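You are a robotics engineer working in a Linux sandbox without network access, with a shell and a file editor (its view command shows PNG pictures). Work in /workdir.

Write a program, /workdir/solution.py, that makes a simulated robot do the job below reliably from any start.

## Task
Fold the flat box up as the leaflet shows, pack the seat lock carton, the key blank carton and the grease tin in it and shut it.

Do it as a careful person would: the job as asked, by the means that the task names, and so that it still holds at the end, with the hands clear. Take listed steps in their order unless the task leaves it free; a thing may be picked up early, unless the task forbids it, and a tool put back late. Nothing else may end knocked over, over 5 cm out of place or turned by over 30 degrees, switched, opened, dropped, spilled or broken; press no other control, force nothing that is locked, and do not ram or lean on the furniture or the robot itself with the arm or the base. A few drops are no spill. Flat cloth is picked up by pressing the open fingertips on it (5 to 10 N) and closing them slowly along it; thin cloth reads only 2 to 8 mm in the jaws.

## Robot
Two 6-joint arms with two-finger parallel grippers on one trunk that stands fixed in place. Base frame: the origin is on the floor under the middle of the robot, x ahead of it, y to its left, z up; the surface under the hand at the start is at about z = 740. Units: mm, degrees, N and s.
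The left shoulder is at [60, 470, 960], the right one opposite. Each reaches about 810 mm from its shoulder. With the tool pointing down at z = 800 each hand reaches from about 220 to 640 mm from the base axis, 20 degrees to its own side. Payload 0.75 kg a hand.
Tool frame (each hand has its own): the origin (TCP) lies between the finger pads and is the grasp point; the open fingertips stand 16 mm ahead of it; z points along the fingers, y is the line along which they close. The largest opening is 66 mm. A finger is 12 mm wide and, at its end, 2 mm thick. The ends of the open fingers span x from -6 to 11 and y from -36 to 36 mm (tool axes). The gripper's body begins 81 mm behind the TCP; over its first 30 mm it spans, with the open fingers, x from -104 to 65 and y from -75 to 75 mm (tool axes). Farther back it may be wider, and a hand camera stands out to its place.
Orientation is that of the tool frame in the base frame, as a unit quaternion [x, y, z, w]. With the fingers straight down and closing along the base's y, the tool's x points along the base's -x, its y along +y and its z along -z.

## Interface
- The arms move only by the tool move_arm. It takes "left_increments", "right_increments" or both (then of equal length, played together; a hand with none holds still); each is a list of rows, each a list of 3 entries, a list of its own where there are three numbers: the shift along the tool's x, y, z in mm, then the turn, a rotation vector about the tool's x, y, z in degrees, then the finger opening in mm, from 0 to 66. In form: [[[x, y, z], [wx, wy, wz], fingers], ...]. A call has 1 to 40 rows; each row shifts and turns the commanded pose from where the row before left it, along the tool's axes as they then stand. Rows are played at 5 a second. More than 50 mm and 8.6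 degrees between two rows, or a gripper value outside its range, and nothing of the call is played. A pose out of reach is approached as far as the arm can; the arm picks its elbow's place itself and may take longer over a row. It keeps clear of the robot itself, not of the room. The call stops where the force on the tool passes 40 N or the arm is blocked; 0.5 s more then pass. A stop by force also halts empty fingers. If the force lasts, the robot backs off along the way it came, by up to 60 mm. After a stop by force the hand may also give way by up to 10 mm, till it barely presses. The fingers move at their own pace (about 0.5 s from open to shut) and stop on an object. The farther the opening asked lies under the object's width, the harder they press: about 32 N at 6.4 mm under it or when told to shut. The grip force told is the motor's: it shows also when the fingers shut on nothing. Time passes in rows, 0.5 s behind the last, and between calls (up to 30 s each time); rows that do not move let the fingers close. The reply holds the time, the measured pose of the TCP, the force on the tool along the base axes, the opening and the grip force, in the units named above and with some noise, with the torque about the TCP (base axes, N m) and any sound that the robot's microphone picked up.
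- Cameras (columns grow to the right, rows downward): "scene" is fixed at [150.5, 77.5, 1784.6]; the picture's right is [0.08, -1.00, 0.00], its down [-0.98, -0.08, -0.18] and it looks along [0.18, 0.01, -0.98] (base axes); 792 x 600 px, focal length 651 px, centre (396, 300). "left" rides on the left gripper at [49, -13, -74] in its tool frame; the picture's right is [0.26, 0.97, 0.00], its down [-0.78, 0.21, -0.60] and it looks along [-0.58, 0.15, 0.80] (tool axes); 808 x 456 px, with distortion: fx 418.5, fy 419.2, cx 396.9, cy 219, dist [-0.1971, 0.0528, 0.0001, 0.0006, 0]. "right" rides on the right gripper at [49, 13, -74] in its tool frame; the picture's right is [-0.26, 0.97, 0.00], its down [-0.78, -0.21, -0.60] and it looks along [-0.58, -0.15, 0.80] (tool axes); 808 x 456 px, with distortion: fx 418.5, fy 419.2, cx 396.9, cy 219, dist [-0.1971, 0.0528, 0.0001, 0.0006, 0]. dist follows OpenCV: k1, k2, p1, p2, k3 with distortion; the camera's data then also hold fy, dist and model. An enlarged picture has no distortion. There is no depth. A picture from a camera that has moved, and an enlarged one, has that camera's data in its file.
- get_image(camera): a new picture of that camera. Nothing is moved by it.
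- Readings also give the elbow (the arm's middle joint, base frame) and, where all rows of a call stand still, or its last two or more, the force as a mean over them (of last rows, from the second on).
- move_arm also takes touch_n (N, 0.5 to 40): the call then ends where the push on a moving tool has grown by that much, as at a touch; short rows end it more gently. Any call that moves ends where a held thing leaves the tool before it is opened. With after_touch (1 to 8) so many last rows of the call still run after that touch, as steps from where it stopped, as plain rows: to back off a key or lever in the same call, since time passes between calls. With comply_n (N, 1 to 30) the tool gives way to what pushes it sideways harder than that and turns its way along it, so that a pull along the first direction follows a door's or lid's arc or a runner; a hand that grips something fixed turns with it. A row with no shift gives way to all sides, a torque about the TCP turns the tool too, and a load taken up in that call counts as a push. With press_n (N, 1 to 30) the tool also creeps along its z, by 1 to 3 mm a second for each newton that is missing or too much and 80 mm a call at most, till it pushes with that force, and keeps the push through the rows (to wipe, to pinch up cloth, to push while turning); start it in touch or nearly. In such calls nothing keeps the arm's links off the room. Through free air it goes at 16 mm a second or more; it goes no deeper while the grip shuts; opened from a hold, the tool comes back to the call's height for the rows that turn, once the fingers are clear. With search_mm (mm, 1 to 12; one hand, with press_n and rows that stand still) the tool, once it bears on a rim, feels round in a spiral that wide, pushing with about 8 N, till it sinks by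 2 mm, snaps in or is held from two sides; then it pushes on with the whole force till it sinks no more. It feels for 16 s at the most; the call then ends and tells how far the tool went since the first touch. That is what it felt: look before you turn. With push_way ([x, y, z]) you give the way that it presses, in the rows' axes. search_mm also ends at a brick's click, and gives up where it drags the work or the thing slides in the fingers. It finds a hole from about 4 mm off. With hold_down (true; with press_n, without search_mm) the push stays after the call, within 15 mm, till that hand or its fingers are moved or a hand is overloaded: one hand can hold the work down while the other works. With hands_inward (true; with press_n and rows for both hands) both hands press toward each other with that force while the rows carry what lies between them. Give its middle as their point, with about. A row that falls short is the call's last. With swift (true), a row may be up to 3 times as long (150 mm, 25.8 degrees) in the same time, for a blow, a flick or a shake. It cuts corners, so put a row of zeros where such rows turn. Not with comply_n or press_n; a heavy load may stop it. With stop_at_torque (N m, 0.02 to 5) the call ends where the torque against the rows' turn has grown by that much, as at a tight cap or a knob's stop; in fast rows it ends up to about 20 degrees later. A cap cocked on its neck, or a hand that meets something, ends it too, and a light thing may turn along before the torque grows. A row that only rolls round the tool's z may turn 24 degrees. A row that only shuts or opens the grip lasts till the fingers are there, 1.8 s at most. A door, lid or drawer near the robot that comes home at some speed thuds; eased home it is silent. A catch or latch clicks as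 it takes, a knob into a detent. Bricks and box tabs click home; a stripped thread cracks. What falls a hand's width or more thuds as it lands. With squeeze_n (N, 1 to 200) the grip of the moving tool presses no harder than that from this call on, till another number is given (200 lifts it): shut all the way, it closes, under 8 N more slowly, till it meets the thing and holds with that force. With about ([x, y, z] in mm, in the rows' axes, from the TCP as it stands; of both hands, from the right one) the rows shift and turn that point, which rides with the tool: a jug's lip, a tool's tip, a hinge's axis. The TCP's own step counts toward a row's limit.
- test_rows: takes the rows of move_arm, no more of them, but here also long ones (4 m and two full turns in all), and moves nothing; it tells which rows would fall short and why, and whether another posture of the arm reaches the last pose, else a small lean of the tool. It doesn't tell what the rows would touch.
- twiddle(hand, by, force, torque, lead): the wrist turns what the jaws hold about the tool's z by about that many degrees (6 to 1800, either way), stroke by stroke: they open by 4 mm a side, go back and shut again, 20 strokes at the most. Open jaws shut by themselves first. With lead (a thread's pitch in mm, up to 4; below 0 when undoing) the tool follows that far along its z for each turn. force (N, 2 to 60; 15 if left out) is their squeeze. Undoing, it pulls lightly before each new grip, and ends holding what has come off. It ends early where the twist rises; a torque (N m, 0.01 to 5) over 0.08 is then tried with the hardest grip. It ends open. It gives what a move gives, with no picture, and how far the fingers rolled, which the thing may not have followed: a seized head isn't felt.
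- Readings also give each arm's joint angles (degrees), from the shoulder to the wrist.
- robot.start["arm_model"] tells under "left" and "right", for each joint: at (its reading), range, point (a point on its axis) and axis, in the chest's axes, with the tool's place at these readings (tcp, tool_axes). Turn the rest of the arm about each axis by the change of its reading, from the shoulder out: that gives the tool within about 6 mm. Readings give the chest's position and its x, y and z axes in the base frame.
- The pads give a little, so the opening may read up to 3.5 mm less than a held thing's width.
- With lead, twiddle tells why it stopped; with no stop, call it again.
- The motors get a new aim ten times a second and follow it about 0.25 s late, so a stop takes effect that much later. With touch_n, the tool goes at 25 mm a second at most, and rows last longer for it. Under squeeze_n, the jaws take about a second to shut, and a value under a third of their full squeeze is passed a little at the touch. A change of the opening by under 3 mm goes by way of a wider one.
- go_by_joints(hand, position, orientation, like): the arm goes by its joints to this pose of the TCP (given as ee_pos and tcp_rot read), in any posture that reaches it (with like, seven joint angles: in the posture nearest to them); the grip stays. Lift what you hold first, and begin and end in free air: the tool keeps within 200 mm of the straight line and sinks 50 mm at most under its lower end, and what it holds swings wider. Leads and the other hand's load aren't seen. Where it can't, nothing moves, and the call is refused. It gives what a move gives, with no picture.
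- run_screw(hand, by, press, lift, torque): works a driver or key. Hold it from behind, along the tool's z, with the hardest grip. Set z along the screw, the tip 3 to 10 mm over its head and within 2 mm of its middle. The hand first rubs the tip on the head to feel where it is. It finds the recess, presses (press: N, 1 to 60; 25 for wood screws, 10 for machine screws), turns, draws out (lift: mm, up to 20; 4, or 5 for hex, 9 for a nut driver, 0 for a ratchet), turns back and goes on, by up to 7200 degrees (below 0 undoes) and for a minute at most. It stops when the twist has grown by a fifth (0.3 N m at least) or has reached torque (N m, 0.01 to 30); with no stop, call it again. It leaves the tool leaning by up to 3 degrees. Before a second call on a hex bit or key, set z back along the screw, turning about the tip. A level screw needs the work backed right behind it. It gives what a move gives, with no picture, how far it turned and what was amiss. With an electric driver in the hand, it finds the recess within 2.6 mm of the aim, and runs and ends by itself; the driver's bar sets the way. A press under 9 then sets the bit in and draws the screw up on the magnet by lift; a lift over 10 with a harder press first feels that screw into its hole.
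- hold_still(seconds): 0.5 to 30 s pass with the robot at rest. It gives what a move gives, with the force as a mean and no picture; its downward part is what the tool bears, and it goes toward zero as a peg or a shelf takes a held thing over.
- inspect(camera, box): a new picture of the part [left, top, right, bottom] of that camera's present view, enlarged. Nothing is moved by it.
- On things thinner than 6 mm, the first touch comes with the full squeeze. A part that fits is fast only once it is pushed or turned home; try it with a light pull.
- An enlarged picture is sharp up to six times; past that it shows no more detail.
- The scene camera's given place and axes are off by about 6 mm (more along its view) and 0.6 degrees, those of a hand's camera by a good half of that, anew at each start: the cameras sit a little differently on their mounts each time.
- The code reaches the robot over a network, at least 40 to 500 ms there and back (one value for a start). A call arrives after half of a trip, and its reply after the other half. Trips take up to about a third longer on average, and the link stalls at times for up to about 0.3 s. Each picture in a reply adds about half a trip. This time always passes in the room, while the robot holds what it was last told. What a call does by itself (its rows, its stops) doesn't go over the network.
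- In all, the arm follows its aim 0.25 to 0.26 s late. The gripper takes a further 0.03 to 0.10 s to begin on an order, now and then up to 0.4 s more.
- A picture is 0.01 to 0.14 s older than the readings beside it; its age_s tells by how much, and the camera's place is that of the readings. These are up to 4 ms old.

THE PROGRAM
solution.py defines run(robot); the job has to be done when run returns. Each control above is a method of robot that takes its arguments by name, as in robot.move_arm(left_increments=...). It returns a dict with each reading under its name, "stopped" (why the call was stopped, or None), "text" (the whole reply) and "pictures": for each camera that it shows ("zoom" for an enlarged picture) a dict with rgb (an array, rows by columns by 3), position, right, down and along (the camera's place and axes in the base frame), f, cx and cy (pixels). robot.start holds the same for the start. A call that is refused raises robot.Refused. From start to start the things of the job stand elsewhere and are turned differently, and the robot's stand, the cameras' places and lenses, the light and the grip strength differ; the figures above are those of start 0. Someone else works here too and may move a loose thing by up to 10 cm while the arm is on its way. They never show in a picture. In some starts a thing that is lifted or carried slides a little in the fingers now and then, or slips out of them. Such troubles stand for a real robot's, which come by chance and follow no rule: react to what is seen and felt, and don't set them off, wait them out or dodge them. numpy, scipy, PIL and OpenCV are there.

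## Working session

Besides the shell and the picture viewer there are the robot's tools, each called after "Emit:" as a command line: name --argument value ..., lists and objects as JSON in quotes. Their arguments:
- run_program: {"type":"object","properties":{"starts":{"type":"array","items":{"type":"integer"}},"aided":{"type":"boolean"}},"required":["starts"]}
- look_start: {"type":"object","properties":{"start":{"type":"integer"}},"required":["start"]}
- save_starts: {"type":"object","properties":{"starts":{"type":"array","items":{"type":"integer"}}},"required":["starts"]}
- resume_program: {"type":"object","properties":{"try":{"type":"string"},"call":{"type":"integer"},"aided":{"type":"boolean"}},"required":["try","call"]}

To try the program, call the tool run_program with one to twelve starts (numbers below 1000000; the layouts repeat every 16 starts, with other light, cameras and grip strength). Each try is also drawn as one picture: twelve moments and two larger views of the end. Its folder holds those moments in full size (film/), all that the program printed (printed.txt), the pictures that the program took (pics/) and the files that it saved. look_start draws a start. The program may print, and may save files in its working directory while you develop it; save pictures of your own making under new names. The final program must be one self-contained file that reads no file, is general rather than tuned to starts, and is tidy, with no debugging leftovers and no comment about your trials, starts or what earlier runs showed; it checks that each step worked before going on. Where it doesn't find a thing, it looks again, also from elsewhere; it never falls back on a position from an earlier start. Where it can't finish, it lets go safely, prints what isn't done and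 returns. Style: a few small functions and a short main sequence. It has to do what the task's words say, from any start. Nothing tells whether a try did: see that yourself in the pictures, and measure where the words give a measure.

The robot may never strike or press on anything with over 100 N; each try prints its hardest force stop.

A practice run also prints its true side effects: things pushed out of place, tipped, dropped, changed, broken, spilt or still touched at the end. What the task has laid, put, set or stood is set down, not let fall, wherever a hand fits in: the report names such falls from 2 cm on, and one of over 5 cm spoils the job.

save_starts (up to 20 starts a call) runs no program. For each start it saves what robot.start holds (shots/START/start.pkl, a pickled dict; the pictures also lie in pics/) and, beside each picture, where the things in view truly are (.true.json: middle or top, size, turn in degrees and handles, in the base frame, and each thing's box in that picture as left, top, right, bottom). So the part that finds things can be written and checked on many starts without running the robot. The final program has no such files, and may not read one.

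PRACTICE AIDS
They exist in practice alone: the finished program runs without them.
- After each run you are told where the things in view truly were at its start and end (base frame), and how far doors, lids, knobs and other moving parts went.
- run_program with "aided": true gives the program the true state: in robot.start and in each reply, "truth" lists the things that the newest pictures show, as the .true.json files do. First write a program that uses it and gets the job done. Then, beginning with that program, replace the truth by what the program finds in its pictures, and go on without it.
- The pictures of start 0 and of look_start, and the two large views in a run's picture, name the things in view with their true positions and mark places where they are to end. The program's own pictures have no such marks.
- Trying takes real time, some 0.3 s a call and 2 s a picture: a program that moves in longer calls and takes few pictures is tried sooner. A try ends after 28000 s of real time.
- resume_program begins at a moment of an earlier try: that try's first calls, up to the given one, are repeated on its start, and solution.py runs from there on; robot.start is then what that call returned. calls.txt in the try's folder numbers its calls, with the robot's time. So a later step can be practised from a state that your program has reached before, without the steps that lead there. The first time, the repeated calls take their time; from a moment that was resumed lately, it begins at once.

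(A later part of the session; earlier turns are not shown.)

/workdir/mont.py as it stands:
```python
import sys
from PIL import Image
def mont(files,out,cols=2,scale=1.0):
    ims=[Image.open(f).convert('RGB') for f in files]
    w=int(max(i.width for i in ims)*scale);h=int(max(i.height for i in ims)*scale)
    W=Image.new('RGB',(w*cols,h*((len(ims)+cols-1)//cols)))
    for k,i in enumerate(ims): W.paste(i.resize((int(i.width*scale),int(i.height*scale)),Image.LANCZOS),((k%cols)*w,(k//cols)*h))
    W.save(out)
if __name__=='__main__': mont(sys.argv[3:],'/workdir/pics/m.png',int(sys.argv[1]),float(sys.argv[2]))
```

```bash
cd /workdir && ls && cat bot.py && cat sk.py
```

```text
bot.py
cal.py
cal0.py
col.py
d1.py
e1.py
e10.py
e11.py
e12.py
e13.py
e14.py
e15.py
e16.py
e17.py
e18.py
e19.py
e2.py
e20.py
e3.py
e4.py
e5.py
e6.py
e7.py
e8.py
e9.py
fits0.pkl
geo.py
kin.py
lay.pkl
lay.py
lib0.py
mk
model.py
mont.py
pics
plot.py
rect0.py
runs
shape.py
shots
sk.py
solution.py
start0
t1.py
t2.py
v1.py
v2.py
v3.py
v4.py
v5.py
v6.py
vis.py
SHORT={'flat box':'box','flat box inner wall':'inner','flat box wall top':'top','flat box front wall':'front','flat box back wall':'back','flat box lid':'lid','flat box lid flap':'flap'}
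for a,n in (('left','-'),('right','+')):
    for k,v in (('side','side'),('front ear','fear'),('back ear','bear'),('lid wing','wing')): SHORT[f'flat box {a} {k}']=v+n
UP=np.array([0,0,1.]); TIPX,TIPZ=3.,16.
def band(h,q,way):
    p,R,O,A=fk(h,q,True); r=(np.hypot(*(O[3]-O[0])[:2])-450)/100
    return np.array([.15,.82+.17*r,.47+.04*r,.21,.24,.2])*way-np.array([0,.34+.18*r,-.14+.15*r,0,.1,0])
class Bot:
    def __init__(s,robot,cal):
        s.r=robot; s.last=robot.start; s.cal=cal; s.log=[]; s.raw={}; s.cmd={}; s.q={}; s.way={}; s.bias={h:np.zeros(6) for h in SIGN}; s.n={}
        s.w={h:robot.start[h+'_width'] for h in SIGN}
        for h in SIGN: s.sync(h)
    def sync(s,h):
        s.raw[h]=s.read(h); s.cmd[h]=s.pose(h); s.q[h]=ik(h,*s.raw[h]); s.way[h]=np.zeros(6); s.n[h]=np.zeros(6)
    def resync(s,h):
        p,R=s.read(h); s.last=s.r.go_by_joints(hand=h,position=p.tolist(),orientation=Rot.from_matrix(R).as_quat().tolist()); s.sync(h); s.raw[h]=p,R
        for d in ([0,0,30],[8,8,15],[-8,-8,-10]): s.go(h,s.cmd[h][0]+d,rot([2,2,2] if d[0]<0 else [-1,-1,-1])@s.cmd[h][1])
        print('bias',h,(s.bias[h]*10).round())
    def read(s,h): return np.array(s.last[h+'_ee_pos'],float),Rot.from_quat(s.last[h+'_tcp_rot']).as_matrix()
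    def pose(s,h): return to_true(h,*s.read(h),s.cal[h])
    def aim(s,h,p,R,w,F=None,at=None):
        q=ik(h,*to_read(h,p,R,s.cal[h]))
        if min((q-LIM[:,0]).min(),(LIM[:,1]-q).min())<4 or np.abs(q-s.q[h]).max()>60: raise ValueError(f'limit {h} {q} {s.q[h]}')
        s.way[h]=np.clip(s.way[h]+(q-s.q[h])/.12,-1,1); s.q[h]=q; qc=q+band(h,q,s.way[h])-s.bias[h]
        if F is not None: qc=qc+jac(h,q).T@np.r_[F,np.cross(at-p,F)/1000]/KQ
        s.cmd[h]=np.array(p,float),R; s.w[h]=w
        return fk(h,qc)
    def play(s,paths,free=False,**kw):
        rows={h:[] for h in paths}
        for i in range(max(len(v) for v in paths.values())):
            to={h:s.aim(h,*v[min(i,len(v)-1)]) for h,v in paths.items()}
            d={h:(s.raw[h][1].T@(to[h][0]-s.raw[h][0]),rotvec(s.raw[h][1].T@to[h][1])) for h in paths}
            n=int(max(max(np.linalg.norm(a)/48,np.linalg.norm(b)/8.3) for a,b in d.values()))+1
            for h,(a,b) in d.items():
                rows[h]+=[[(rot(-b*k/n)@a/n).tolist(),(b/n).tolist(),float(np.clip(s.w[h],0,66))] for k in range(n)]; s.raw[h]=to[h]
        for i in range(0,len(rows[h]),40):
            s.last=s.r.move_arm(**{h+'_increments':v[i:i+40] for h,v in rows.items()},**kw)
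            for l in s.last['text'].split('\n'):
                if not l.startswith(('left_','right_','clock','chest','left joints','right joints','stops so far')) and l.strip(): print('  NOTE',l[:300])
            if s.last['stopped']:
                for h in paths: s.sync(h)
                break
        else:
            for h in paths if free else ():
                m=np.abs(s.way[h])>.99; s.n[h]+=m; s.bias[h]+=m*np.maximum(.3,1/(s.n[h]+.2))*(ik(h,*s.read(h))-s.q[h])
        return s.last
    def line(s,a,b,w,step=25,turn=6):
        (p0,R0),(p,R)=a,b; rv=rotvec(R0.T@R); p=np.array(p,float)
        n=int(np.ceil(max(1,np.linalg.norm(p-p0)/step,np.linalg.norm(rv)/turn)))
        return [(p0+(p-p0)*k/n,R0@rot(rv*k/n),w) for k in range(1,n+1)]
    def go(s,h,p,R=None,w=None,step=22,turn=5,**kw):
        return s.play({h:s.line(s.cmd[h],(p,s.cmd[h][1] if R is None else R),s.w[h] if w is None else w,step,turn)},True,**kw)
    def rep(s,h,tag=''):
        p,R=s.pose(h); snd=[l for l in s.last['text'].split('\n') if ':' not in l or 'sound' in l or 'heard' in l]
        print(tag,h[0],'err',p-s.cmd[h][0],'rot',rotvec(R@s.cmd[h][1].T),'F',s.last[h+'_wrist_force'],'w',s.last[h+'_width'],s.last[h+'_grip_force'])
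    def state(s,tag='',box=None,cam=None):
        r=s.r.get_image(camera=cam) if cam else s.r.inspect(camera='scene',box=box) if box else s.r.get_image(camera='scene'); T={SHORT.get(t['name'],t['name']):t for t in r['truth']}
        b=T.get('box',{}); print('   ',tag,b.get('centre'),b.get('yaw'),b.get('tilt'),' '.join(f"{k}:{t['now']:.0f}" for k,t in sorted(T.items()) if 'now' in t and abs(t['now'])>.6)); return T
def park(b,h): b.go(h,[260,-480*SIGN[h],1000],DOWN,66)
def hand(z,y):
    z=np.array(z,float); z/=np.linalg.norm(z); y=y-z*(y@z); y/=np.linalg.norm(y); return np.stack([np.cross(y,z),y,z],1)
def cs(a): return np.cos(np.radians(a)),np.sin(np.radians(a))

def tool(h,lean,y):
    y=np.array(y,float); t=np.cross(y,-UP)
    if t[1]*-SIGN[h]<0: y,t=-y,-t
    c,s=cs(lean); return hand(-c*UP-s*t,y)
def tcp(R,tip,w=0,side=0):
    x=TIPX+5*np.clip(-R[2,0]*8,-1,1); return tip-R@[x,side*w/2,TIPZ]
PIV={'front':(0,-69.1),'back':(0,69.2),'side+':(81.5,0),'side-':(-81.5,0)}
def boxpose(T):
    A=[(0,0)];Q=[T['box']['centre'][:2]]
    P=dict(PIV)
    if abs(T.get('back',{}).get('now',9))<3: P['lid']=(0,116.2)
    if abs(T.get('front',{}).get('now',9))<3: P['top']=(0,-116); P['inner']=(0,-122.9)
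    for k,v in P.items():
        if k in T: A.append(v); Q.append(T[k]['pivot'][:2])
    A=np.array(A,float)@[1,1j]; Q=np.array(Q,float)@[1,1j]
    z=((Q-Q.mean())*np.conj(A-A.mean())).sum()+3000*np.exp(1j*np.radians(T['box']['yaw'])); z/=abs(z); c=Q.mean()-z*A.mean()
    return np.array([c.real,c.imag,740.]),Rz(np.degrees(np.angle(z)))
class Job:
    def __init__(s,robot):
        s.b=Bot(robot,CAL); s.A,s.L='right','left'; s.held=None; s.look('start')
    def look(s,tag=''):
        r=s.b.r.get_image(camera='scene') if not hasattr(s,'C') else None
        if r is not None: s.cam=r['pictures']['scene']
        if r is None:
            uv=project(s.cam,s.W(0,50,0)); r=s.b.r.inspect(camera='scene',box=[int(uv[0]-150),int(uv[1]-112),int(uv[0]+150),int(uv[1]+112)])
        T={SHORT.get(t['name'],t['name']):t for t in r['truth']}; s.T=T
        if 'box' in T: s.C,s.B=boxpose(T)
        print('   #',tag,s.C[:2],round(np.degrees(np.arctan2(s.B[1,0],s.B[0,0])),1),T.get('box',{}).get('tilt'),' '.join(f"{k}:{t['now']:.0f}" for k,t in sorted(T.items()) if 'now' in t and abs(t['now'])>.6))
    def peek(s,tag=''):
        C,B=s.C,s.B; s.look(tag); s.C,s.B=C,B
    def W(s,*v): return s.C+s.B@np.array(v,float)
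    def travel(s,h,p,R,w,z=870):
        b=s.b; p0,R0=b.cmd[h]; top=max(z,p[2])
        b.play({h:b.line((p0,R0),([*p0[:2],max(top,p0[2])],R0),b.w[h])+b.line(([*p0[:2],max(top,p0[2])],R0),([*p[:2],top],R),w,30,6)},True)
        b.play({h:b.line(b.cmd[h],(p+12*UP,R),w,20)+[(p+k*UP,R,w) for k in (5,0)]},True)
    def away(s,h):
        b=s.b; p,R=b.cmd[h]; k=-SIGN[h]
        b.go(h,[p[0],p[1],max(p[2],870)]); b.go(h,[330,k*max(k*p[1],s.C[1]*k+170),900])
    def hold(s,h,x,y,lean=33,F=15):
        b=s.b; R=tool(h,lean,s.B[:,0]); T=s.W(x,y,2.8); s.travel(h,tcp(R,T+6*UP),R,0)
        s.held=h; s.brace=lambda f=0*UP,k=1:(tcp(R,T),R,0,-F*k*UP+f,T)
        b.play({h:[s.brace(k=k) for k in (0,.35,.7,1)]}); b.rep(h,'hold')
    def push(s,h,path):
        return s.b.play({h:path,s.held:[s.brace(-.5*e[3]*[1,1,0]) for e in path]})
    def finger(s,h,u,lean,w=60):
        R=rot(np.cross(u,UP)*-5.5)@tool(h,lean,u); side=np.sign(R[:,1]@u)
        return lambda T,F=0*UP,w=w:(tcp(R,T,w,side),R,w,F,T)
    def bites(s,h,H,u,L,st,N=13,top=30,Ft=4.5,again=True):
        b=s.b; T0=H+(L+6)*u-1.4*UP
        def edge(a,o,N,Ft):
            T=H+L*arc(u,a)-1.4*arc(u,a+90)-o*UP; T[2]=max(T[2],740); return st(T,-N*arc(u,a)+Ft*arc(u,a+90))
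        s.travel(h,*st(T0+5*UP)[:3])
        meet=lambda N:[st(T0),st(T0,-4*UP),st(T0-3*u,-4*UP-2*u),st(T0-6*u,-4*UP-4*u),st(T0-6*u,-3*UP-N*.6*u),st(T0-6*u,-3*UP-N*u)]
        s.push(h,meet(N)); b.rep(h,'edge')
        s.push(h,[edge(top*k,0,N,Ft*min(1,k*1.8)) for k in (.1,.25,.4,.6,.8,1)]); b.rep(h,'bite1'); s.peek()
        s.push(h,[edge(top,0,N*.5,Ft*.5),edge(top,0,0,0),st(edge(top,0,0,0)[4]+12*u),st(T0+10*UP),st(T0+4*UP)]); s.peek()
        if again: s.push(h,meet(8)); b.rep(h,'edge')
        return st,edge
    def fold(s,h,H,u,L,lean,end,N=13,Ft=4.5):
        b=s.b; st,edge=s.bites(h,H,u,L,s.finger(h,u,lean),N,40,Ft); r=L-12
        s.push(h,[edge(a,o,n,f) for a,o,n,f in ((8,4,8,1),(16,5,8,3),(25,5,7,4),(35,5,6,4),(45,5,5,4),(55,6,3,4),(70,8,1,3),(90,12,0,3))]); b.rep(h,'90'); s.peek()
        face=lambda a,F:st(H+r*arc(u,a)-1.4*arc(u,a+90),F*arc(u,a+90),25)
        s.push(h,[face(a,4) for a in np.linspace(90,end,7)]); b.rep(h,'end'); s.peek()
        s.push(h,[face(a,0) for a in np.linspace(end,55,7)]); b.go(h,b.cmd[h][0]+60*UP); s.look('free')
    def ear(s,h,sx,sy,lean=25,end=140):
        b=s.b; u=s.B[:,0]*sx; v=s.B[:,1]*sy; R=tool(h,lean,u); H=s.W(81.5*sx,65.7*sy,1.4)
        def st(e,F):
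            sg=np.interp(e,[-20,0,40,90,140],[70,72,82,76,72]); a=arc(u,sg); n0=-arc(u,sg+90); c,si=cs(e)
            d=c*v-si*n0; n=c*n0+si*v; P=H+19*a+np.interp(e,[0,90,170],[36,42,46])*d+1.4*n
            T=P+n*max(-(FINGERS(30)@R.T)@n); return (T-R@[TIPX,0,TIPZ],R,0,-F*n,T)
        s.travel(h,*st(-20,0)[:3])
        s.push(h,[st(e,1.2) for e in (-10,0,15,30,45,60,75,90)]); b.rep(h,'90'); s.peek()
        s.push(h,[st(e,1.2) for e in np.linspace(100,end,4)]); b.rep(h,'end'); s.peek()
        s.push(h,[st(e,0) for e in np.linspace(end,55,5)]); b.go(h,b.cmd[h][0]+60*UP); s.look('ear')
    def across(s,y,z,lean,side,w,F=(0,0)):
        R=s.B@Rx(lean)@DOWN; T=s.W(0,y,z); return T-R@[TIPX,side*w/2,TIPZ],R,w,s.B@[0,*F],T
    def front(s,h):
        b=s.b; Y=s.B[:,1]; R=s.B@Rx(8)@DOWN
        s.bites(h,s.W(0,-111,1.4),-Y,56,lambda T,F=0*UP:(tcp(R,T,60,-1),R,60,F,T),13,36,4.5,False)
        def O(a,r,o,lean,w,F): c,si=cs(a); return s.across(-118-r*c-1.4*si,3.5+r*si-1.4*c-o,lean,-1,w,F)
        s.push(h,[s.across(-168,6,5,-1,40)]+[O(*a) for a in ((20,49,10,5,40,(2,0)),(30,49,11,3,35,(4,.5)),(42,49,11,0,30,(4,0)),(56,49,12,-3,25,(4,-1)),(72,49,13,-6,25,(3.5,-1.5)),(90,49,14,-8,25,(3,-1.5)))]); b.rep(h,'90'); s.peek()
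        s.push(h,[O(a,36,0,l,25,(3*cs(a)[1],3*cs(a)[0]-1)) for a,l in ((102,-6),(114,-3),(126,0),(138,3))]); b.rep(h,'138'); s.peek()
        s.push(h,[O(a,38,0,5,35,(0,0)) for a in (120,100,80,60,45)]+[s.across(-165,25,10,-1,60)]); s.look('hook')
    def roll(s,h):
        b=s.b; O=lambda y,z,F=(0,0),lean=35,w=66:s.across(y,z,lean,-1,w,F)
        b.play({h:b.line(b.cmd[h],O(-150,9)[:2],66)+[O(-140,5),O(-130,3),O(-122,2.5,(1,0))]}); b.rep(h,'under'); s.peek()
        def pt(a,r): c,si=cs(a); return -69.1-r*c-1.4*si,1.4+r*si-1.4*c
        s.push(h,[O(*pt(a,r),f) for a,r,f in ((3,49,(4,1)),(6,47,(4,2.5)),(12,45,(3.5,3)),(20,42,(3,3)),(30,39,(2.5,3)))]); b.rep(h,'30'); s.peek()
        s.push(h,[O(*pt(a,37),(2.5*cs(a)[1]+1,3*cs(a)[0]),l) for a,l in ((42,32),(54,28),(66,24),(78,20))]); b.rep(h,'78'); s.peek()
        s.push(h,[O(*pt(a,37),lean=20) for a in (64,50,36)]+[O(-112,24,lean=20),O(-124,26,lean=20),O(-130,45,lean=20),O(-138,66,lean=22),O(-146,84,lean=25),O(-175,90,lean=25,w=52),O(-182,70,lean=25,w=52),O(-178,56,lean=25,w=52)]); s.look('raised')
        def I(a,eta,r,lean,gap,F):
            c,si=cs(a+eta); c2,s2=cs(a+min(.8*eta,90)); y=-69.1-46.9*cs(a)[0]-6.9*c2-r*c-1.4*si; z=1.4+46.9*cs(a)[1]+6.9*s2+r*si-1.4*c
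            w=((y+69.1)*cs(a)[1]+(z-1.4)*cs(a)[0]+1.4+gap)/cs(a+lean-90)[0]
            return s.across(y,z,lean,1,min(w,52),(F*si,F*c))
        s.push(h,[I(*a) for a in ((36,62,36,25,20,0),(44,72,36,25,15,1),(52,81,36,25,10,1.5),(60,90,37,24,6,2),(68,102,37,20,4,3))]); b.rep(h,'68'); s.peek()
        s.push(h,[I(*a) for a in ((72,107,37,18,3,4),(75,112,37,17,2,5))]); b.rep(h,'75'); s.peek()
        g=s.held; b.play({g:[s.brace(k=k) for k in (.6,.2,-.1)]}); p,R=b.cmd[g]; b.go(g,p+70*UP+50*s.B[:,1])
        b.play({h:[I(*a) for a in ((79,118,36,13,1,5),(82,125,36,9,0,5))]}); b.rep(h,'125'); s.peek()
        b.play({h:[I(*a) for a in ((85,132,35,7,0,5),(87,140,35,5,0,4))]}); b.rep(h,'140'); s.peek()
        b.play({h:[I(*a) for a in ((90,150,34,3,0,3),(90,160,34,1,0,2),(90,172,34,0,0,1))]}); b.rep(h,'172'); s.peek()
        p,R=b.cmd[h]; b.play({h:[(p,R,0)]*3}); b.rep(h,'squeeze'); s.peek()
        b.play({h:[(p,R,24)]*3}); s.peek(); b.go(h,p+70*UP); s.look('rolled')
    def slide(s,x,y,yaw,pts=((0,-60),(0,150)),lean=20,F=8):
        b=s.b; y0=np.degrees(np.arctan2(s.B[1,0],s.B[0,0])); hs=dict(zip((s.A,s.L),pts)); Rs={h:tool(h,lean,[1,0,0]) for h in hs}
        def st(h,k,f,z=0):
            at=lambda k:s.C+k*(np.array([x,y,740])-s.C)+Rz(y0+k*(yaw-y0))@[*hs[h],2.8+z]; T=at(k); v=at(k+.01)-T
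            return (tcp(Rs[h],T),Rs[h],0,-f*UP+max(f,0)*.55*v/np.linalg.norm(v),T)
        for h in hs: s.travel(h,*st(h,0,0,6)[:3])
        n=int(np.hypot(x-s.C[0],y-s.C[1])/8+abs(yaw-y0)/3)+2
        b.play({h:[st(h,0,0),st(h,0,F/2)]+[st(h,k,F) for k in np.linspace(0,1,n)] for h in hs}); b.rep('left'); b.rep('right'); s.peek()
        b.play({h:[st(h,1,f) for f in np.linspace(F,-2,6)]+[st(h,1,0,z) for z in (5,20,40)] for h in hs}); s.look('slid')
def arc(u,a): c,s=cs(a); return c*u+s*UP
def FINGERS(t): return np.array([(x,y*(1.5+.456*k),-k) for k in (0,t) for x in (-5-.4*k,5+.18*k) for y in (1,-1)])
def sides(j):
    for sx in (1,-1):
        j.away('left'); j.hold('right',-45*sx,-10); j.fold('left',j.W(81.5*sx,15,1.4),j.B[:,0]*sx,47,33,142)
```

```bash
cd /workdir && cat e15.py e17.py mk kin.py model.py cal.py cal0.py; ls runs/034_start0 runs/034_start0/pics; cat runs/034_start0/printed.txt
```

```text
def run(robot):
    j=Job(robot); b=j.b; j.slide(395,20,0); sides(j)
    j.away('left'); j.hold('right',0,-40); j.look()
    for sx in (1,-1): j.ear('left',sx,1)
    j.away('right'); j.hold('left',0,30); j.look()
    for sx in (1,-1): j.ear('right',sx,-1)
    j.front('right'); j.roll('right')
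def run(robot):
    j=Job(robot); b=j.b
    for h in SIGN: b.resync(h)
    j.away('right'); j.hold('left',0,35); j.look()
    j.front('right'); j.roll('right')
#!/bin/bash
cd /workdir; cat kin.py model.py cal.py cal0.py bot.py "$@" > solution.py
import numpy as np, cv2, time, pickle
from scipy.spatial.transform import Rotation as Rot
np.set_printoptions(precision=1,suppress=True,linewidth=200)
def rot(v): return Rot.from_rotvec(np.radians(v)).as_matrix()
def rotvec(R): return np.degrees(Rot.from_matrix(R).as_rotvec())
def Rx(a): c,s=np.cos(np.radians(a)),np.sin(np.radians(a)); return np.array([[1,0,0],[0,c,-s],[0,s,c]])
def Ry(a): c,s=np.cos(np.radians(a)),np.sin(np.radians(a)); return np.array([[c,0,s],[0,1,0],[-s,0,c]])
def Rz(a): c,s=np.cos(np.radians(a)),np.sin(np.radians(a)); return np.array([[c,-s,0],[s,c,0],[0,0,1]])
DOWN=np.diag([-1.,1,-1])
SIGN={'left':-1,'right':1}
LIM=np.array([[-175,175],[-104,70],[2,178],[-175,175],[-105,126],[-175,175]],float)
TOOL=np.array([[0,0,1.],[0,1,0],[-1,0,0]])
def fk(h,q,full=False):
    s=SIGN[h]; S=np.array([60,-470*s,960.])
    R1=Rz(s*q[0]); R2=R1@Ry(q[1]); E=S+R2@[60,0,300]; R3=R2@Ry(q[2]-90); W=E+R3@[300,0,0]
    R4=R3@Rx(s*q[3]); R5=R4@Ry(q[4]); R6=R5@Rx(s*q[5]); p=W+R6@[200,0,0]
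    if full: return p,R6@TOOL,[S,S,E,W,W,W],[s*R1[:,2],R2[:,1],R3[:,1],s*R4[:,0],R5[:,1],s*R6[:,0]]
    return p,R6@TOOL
def ik(h,p,R,flip=False):
    s=SIGN[h]; d=np.array(p)-200*R[:,2]-[60,-470*s,960.]
    az=np.degrees(np.arctan2(d[1],d[0])); r=np.hypot(d[0],d[1]); L=np.linalg.norm(d); a=np.hypot(60,300)
    if L>a+300-1: return None
    el=np.degrees(np.arctan2(d[2],r)); al=np.degrees(np.arccos((a*a+L*L-300**2)/(2*a*L))); be=np.degrees(np.arccos((300**2+L*L-a*a)/(2*300*L)))
    q2=90-el-al-11.31; pitch=be-el; q3=pitch+90-q2
    M=(Rz(az)@Ry(pitch)).T@R@TOOL.T
    q5=np.degrees(np.arccos(np.clip(M[0,0],-1,1))); q4=np.degrees(np.arctan2(M[1,0],-M[2,0])); q6=np.degrees(np.arctan2(M[0,1],M[0,2]))
    if flip: q5=-q5;q4=(q4+360)%360-180;q6=(q6+360)%360-180
    return np.array([s*az,q2,q3,s*q4,q5,s*q6])
def margin(h,p,R):
    q=ik(h,p,R)
    return -99 if q is None else min((q-LIM[:,0]).min(),(LIM[:,1]-q).min())
# ---- blank model: name -> (parent, point on hinge, hinge axis, outline in the flat blank's frame)
def _sym(pts): return pts+[(-x,y) for x,y in pts[::-1]]
PANELS={
 'base':(None,None,None,_sym([(81.5,-69.1),(81.5,69.2)])),
 'front':('base',(0,-69.1),(-1,0),_sym([(83.2,-116),(83.2,-69.1)])),
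 'top':('front',(0,-116),(-1,0),_sym([(79,-122.9),(79,-116)])),
 'inner':('top',(0,-122.9),(-1,0),_sym([(26,-167),(28,-170.3),(60,-170.3),(62,-167),(76,-167),(79,-122.9)])),
 'back':('base',(0,69.2),(1,0),_sym([(81.5,69.2),(81.5,116.2)])),
 'lid':('back',(0,116.2),(1,0),_sym([(77.8,116.2),(77.8,244)])),
 'flap':('lid',(0,244),(1,0),_sym([(72,244),(60.6,282.6)])),
}
for s,n in ((1,'+'),(-1,'-')):
    m=lambda pts:[(s*x,y) for x,y in pts][::s]
    PANELS['side'+n]=('base',(s*81.5,0),(0,-s),m([(81.5,-66.3),(128.5,-66.3),(128.5,66.3),(81.5,66.3)]))
    PANELS['fear'+n]=('side'+n,(0,-65.7),(-1,0),m([(84.6,-125),(117,-125),(126.8,-105.5),(126.8,-65.7),(84.6,-65.7)]))
    PANELS['bear'+n]=('side'+n,(0,65.7),(1,0),m([(84.6,65.7),(126.8,65.7),(126.8,100.6),(117,120.2),(84.6,120.2)]))
    PANELS['wing'+n]=('lid',(s*76.9,0),(0,-s),m([(76.9,122.8),(84,123.7),(92.4,128.8),(101,137.6),(108.5,149.5),(116,165),(116,222.3),(76.9,237)]))
HALF=_h=[(26,-167),(28,-170.3),(60,-170.3),(62,-167),(76,-167),(79,-122.9),(79,-116),(83.2,-116),(84.6,-116),(84.6,-125),(117,-125),(126.8,-105.5),(126.8,-66.3),(128.5,-66.3),(128.5,66.3),(126.8,66.3),(126.8,100.6),(117,120.2),(84.6,120.2),(84,123.7),(92.4,128.8),(101,137.6),(108.5,149.5),(116,165),(116,222.3),(77.8,236.7),(77.8,244),(72,244),(60.6,282.6)]
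OUTLINE=np.array(_sym(HALF),float)
def project(c,P,T=None):
    pos,R=T if T is not None else cam_pose(c)
    d=(P-pos)@R; z=np.maximum(d[...,2],1e-3); x=d[...,0]/z; y=d[...,1]/z
    if 'dist' in c:
        k1,k2,p1,p2,k3=c['dist']; r=np.minimum(x*x+y*y,3); g=1+r*(k1+r*(k2+r*k3))
        x,y=x*g+2*p1*x*y+p2*(r+2*x*x),y*g+p1*(r+2*y*y)+2*p2*x*y
    return np.stack([c['cx']+c['f']*x-.5,c['cy']+c.get('fy',c['f'])*y-.5],-1)
def cam_pose(c):
    u,_,v=np.linalg.svd(np.stack([c['right'],c['down'],c['along']],1)); return np.array(c['position'],float),u@v
def true_fk(h,q,x):
    p,R=fk(h,np.asarray(q)+x[:6]); B=rot(x[9:12]); S=np.array([60,-470*SIGN[h],830.])
    return S+B@(p-S)+x[6:9],B@R
def to_true(h,p,R,x):
    return true_fk(h,ik(h,p,R),x)
def to_read(h,p,R,x):
    B=rot(x[9:12]); S=np.array([60,-470*SIGN[h],830.])
    q=ik(h,S+B.T@(np.asarray(p)-S-x[6:9]),B.T@R)
    if q is None: raise ValueError(f'out of reach {h} {p}')
    return fk(h,q-x[:6])
def jac(h,q):
    p,R,O,A=fk(h,q,True); return np.array([np.r_[np.cross(a,p-o)/1000,a] for o,a in zip(O,A)]).T
KQ=np.radians([80,250,200,50,100,12.])
def loaded(h,p,R,F,at):
    """command that makes the arm at (p,R) exert force F at world offset `at` from the TCP"""
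    q=ik(h,p,R); return fk(h,q+jac(h,q).T@np.r_[F,np.cross(at,F)/1000]/KQ)
CAL={h:np.array(v) for h,v in {'right': [0.167, 0.039, -0.091, -0.914, -1.443, -1.463, -6.911, 1.645, -1.591, -0.029, -0.206, 0.01, -3.728, 0.27, -0.301, -0.246, 0.047, -0.042], 'left': [-0.513, 0.233, -0.083, 2.033, 0.313, -3.727, 1.219, 2.069, -0.03, -0.149, -0.29, 0.03, -5.538, 1.669, 0.742, 0.131, -0.157, 0.033]}.items()}
runs/034_start0:
calls.txt
film
film.png
pics
printed.txt
solution.py

runs/034_start0/pics:
110_scene.json
110_scene.png
125_zoom.json
125_zoom.png
131_zoom.json
131_zoom.png
133_zoom.json
133_zoom.png
136_zoom.json
136_zoom.png
138_zoom.json
138_zoom.png
140_zoom.json
140_zoom.png
142_zoom.json
142_zoom.png
144_zoom.json
144_zoom.png
147_zoom.json
147_zoom.png
149_zoom.json
149_zoom.png
151_zoom.json
151_zoom.png
153_zoom.json
153_zoom.png
158_zoom.json
158_zoom.png
160_zoom.json
160_zoom.png
162_zoom.json
162_zoom.png
164_zoom.json
164_zoom.png
167_zoom.json
167_zoom.png
169_zoom.json
169_zoom.png
   # start [394.3  19.9] 2.7 0 bear+:69 bear-:71 fear+:69 fear-:71 side+:66 side-:65
bias left [ 1.  8.  6. -1. -3. -1.]
bias right [ 0.  6.  7. -1. -1.  0.]
hold l err [ 0.4 -0.6  0.8] rot [-0.   0.  -0.1] F [-0.3, 3.2, 20.4] w 0.0 24.8
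   #  [393.5  20.2] 2.7 0 bear+:69 bear-:71 fear+:69 fear-:71 side+:66 side-:65
edge r err [0.3 1.  0.3] rot [ 0.3  0.5 -0.7] F [-1.6, -14.9, 5.6] w 62.2 7.2
bite1 r err [-5.8 15.5  4.1] rot [ 1.8 -0.3  0.3] F [1.1, -4.1, -4.0] w 60.7 1.9
   #  [393.8  20. ] 2.8 0 bear+:69 bear-:71 fear+:69 fear-:71 front:12 inner:23 side+:66 side-:65 top:26
   #  [393.8  19.9] 2.5 0 bear+:69 bear-:71 fear+:69 fear-:71 inner:8 side+:66 side-:65 top:9
90 r err [ 3.4 -0.7  0.7] rot [ 0.3 -0.2 -0.4] F [-7.4, -13.6, 2.8] w 25.9 1.2
   #  [394.3  20. ] 3.0 0 bear+:69 bear-:71 fear+:69 fear-:71 front:6 inner:36 side+:66 side-:65 top:50
138 r err [ 3.5 -3.4  0.2] rot [-0.2  0.  -0.4] F [12.0, 9.3, -2.4] w 25.5 1.8
   #  [394.4  21.1] 2.8 0 bear+:69 bear-:71 fear+:78 fear-:78 front:1 inner:32 side+:66 side-:65 top:102
   # hook [394.4  20.3] 2.8 0 bear+:69 bear-:71 fear+:69 fear-:71 front:1 inner:16 side+:66 side-:65 top:50
under r err [-1.5  3.4  0.9] rot [-0.  -0.1 -0. ] F [-6.4, -6.4, 3.6] w 65.9 0.1
   #  [394.4  20.3] 2.8 0 bear+:69 bear-:71 fear+:69 fear-:71 front:1 inner:16 side+:66 side-:65 top:50
30 r err [ 4.4 -8.4 -3.6] rot [-0.4  0.7 -1. ] F [-2.2, -8.6, -9.3] w 65.9 0.7
   #  [394.9  20.8] 3.1 0 bear+:69 bear-:71 fear+:69 fear-:71 front:20 inner:16 side+:66 side-:65 top:51
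78 r err [ 6.7  2.1 10.4] rot [ 1.1 -0.6 -1.2] F [-7.2, -12.2, 9.3] w 65.9 0.7
   #  [396.9  22. ] 4.1 0 bear+:69 bear-:71 fear+:94 fear-:94 front:80 inner:15 side+:65 side-:65 top:43
   # raised [396.8  21.8] 3.9 0 bear+:69 bear-:71 fear+:69 fear-:71 front:38 inner:15 side+:65 side-:65 top:43
68 r err [0.1 4.5 4.5] rot [ 0.8 -0.3 -0.6] F [-6.6, -5.5, 8.3] w 49.2 1.3
   #  [397.   21.8] 4.0 0 bear+:69 bear-:71 fear+:117 fear-:117 front:81 inner:19 side+:71 side-:71 top:65
75 r err [0.  8.1 6.1] rot [ 1.1 -0.5 -0.4] F [-5.9, -2.8, 11.2] w 46.2 3.0
   #  [397.   21.8] 4.0 0 bear+:69 bear-:71 fear+:138 fear-:138 front:92 inner:21 side+:83 side-:83 top:66
125 r err [ 1.4  5.6 16.5] rot [ 1.3 -0.8  0. ] F [-12.6, -12.3, 23.2] w 40.3 5.5
   #  [398.   20.5] 4.4 0 bear+:69 bear-:71 fear+:141 fear-:141 front:93 inner:22 side+:85 side-:85 top:67
140 r err [ 4.   7.4 25.7] rot [ 2.2 -1.4  0.3] F [-15.0, -15.4, 26.8] w 38.1 19.7
   #  [400.1  22.5] 5.1 0 bear+:69 bear-:71 fear+:141 fear-:141 front:93 inner:25 side+:86 side-:86 top:65
172 r err [ 6.7 15.6 35.5] rot [ 3.6 -2.5 -0. ] F [-11.8, -12.5, 28.6] w 28.5 32.3
   #  [402.1  26.5] 5.4 0 bear+:69 bear-:71 fear+:141 fear-:141 front:93 inner:24 side+:86 side-:86 top:66
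squeeze r err [ 6.7 15.5 35.5] rot [ 3.4 -2.4 -0.2] F [-12.5, -13.5, 27.3] w 28.5 32.1
   #  [402.3  26.5] 5.4 0 bear+:69 bear-:71 fear+:141 fear-:141 front:92 inner:24 side+:86 side-:86 top:66
   #  [402.6  26.7] 5.3 0 bear+:69 bear-:71 fear+:142 fear-:142 front:92 inner:20 side+:88 side-:88 top:71
   # rolled [396.8  39. ] 4.4 0 bear+:69 bear-:70 fear+:84 fear-:84 front:53 inner:16 side+:70 side-:71 top:50
```

```bash
cd /workdir && python mont.py 3 0.66 runs/034_start0/pics/{144,147,149,151,153,158,160,162,169}_zoom.png
```

```text
(no output)
```

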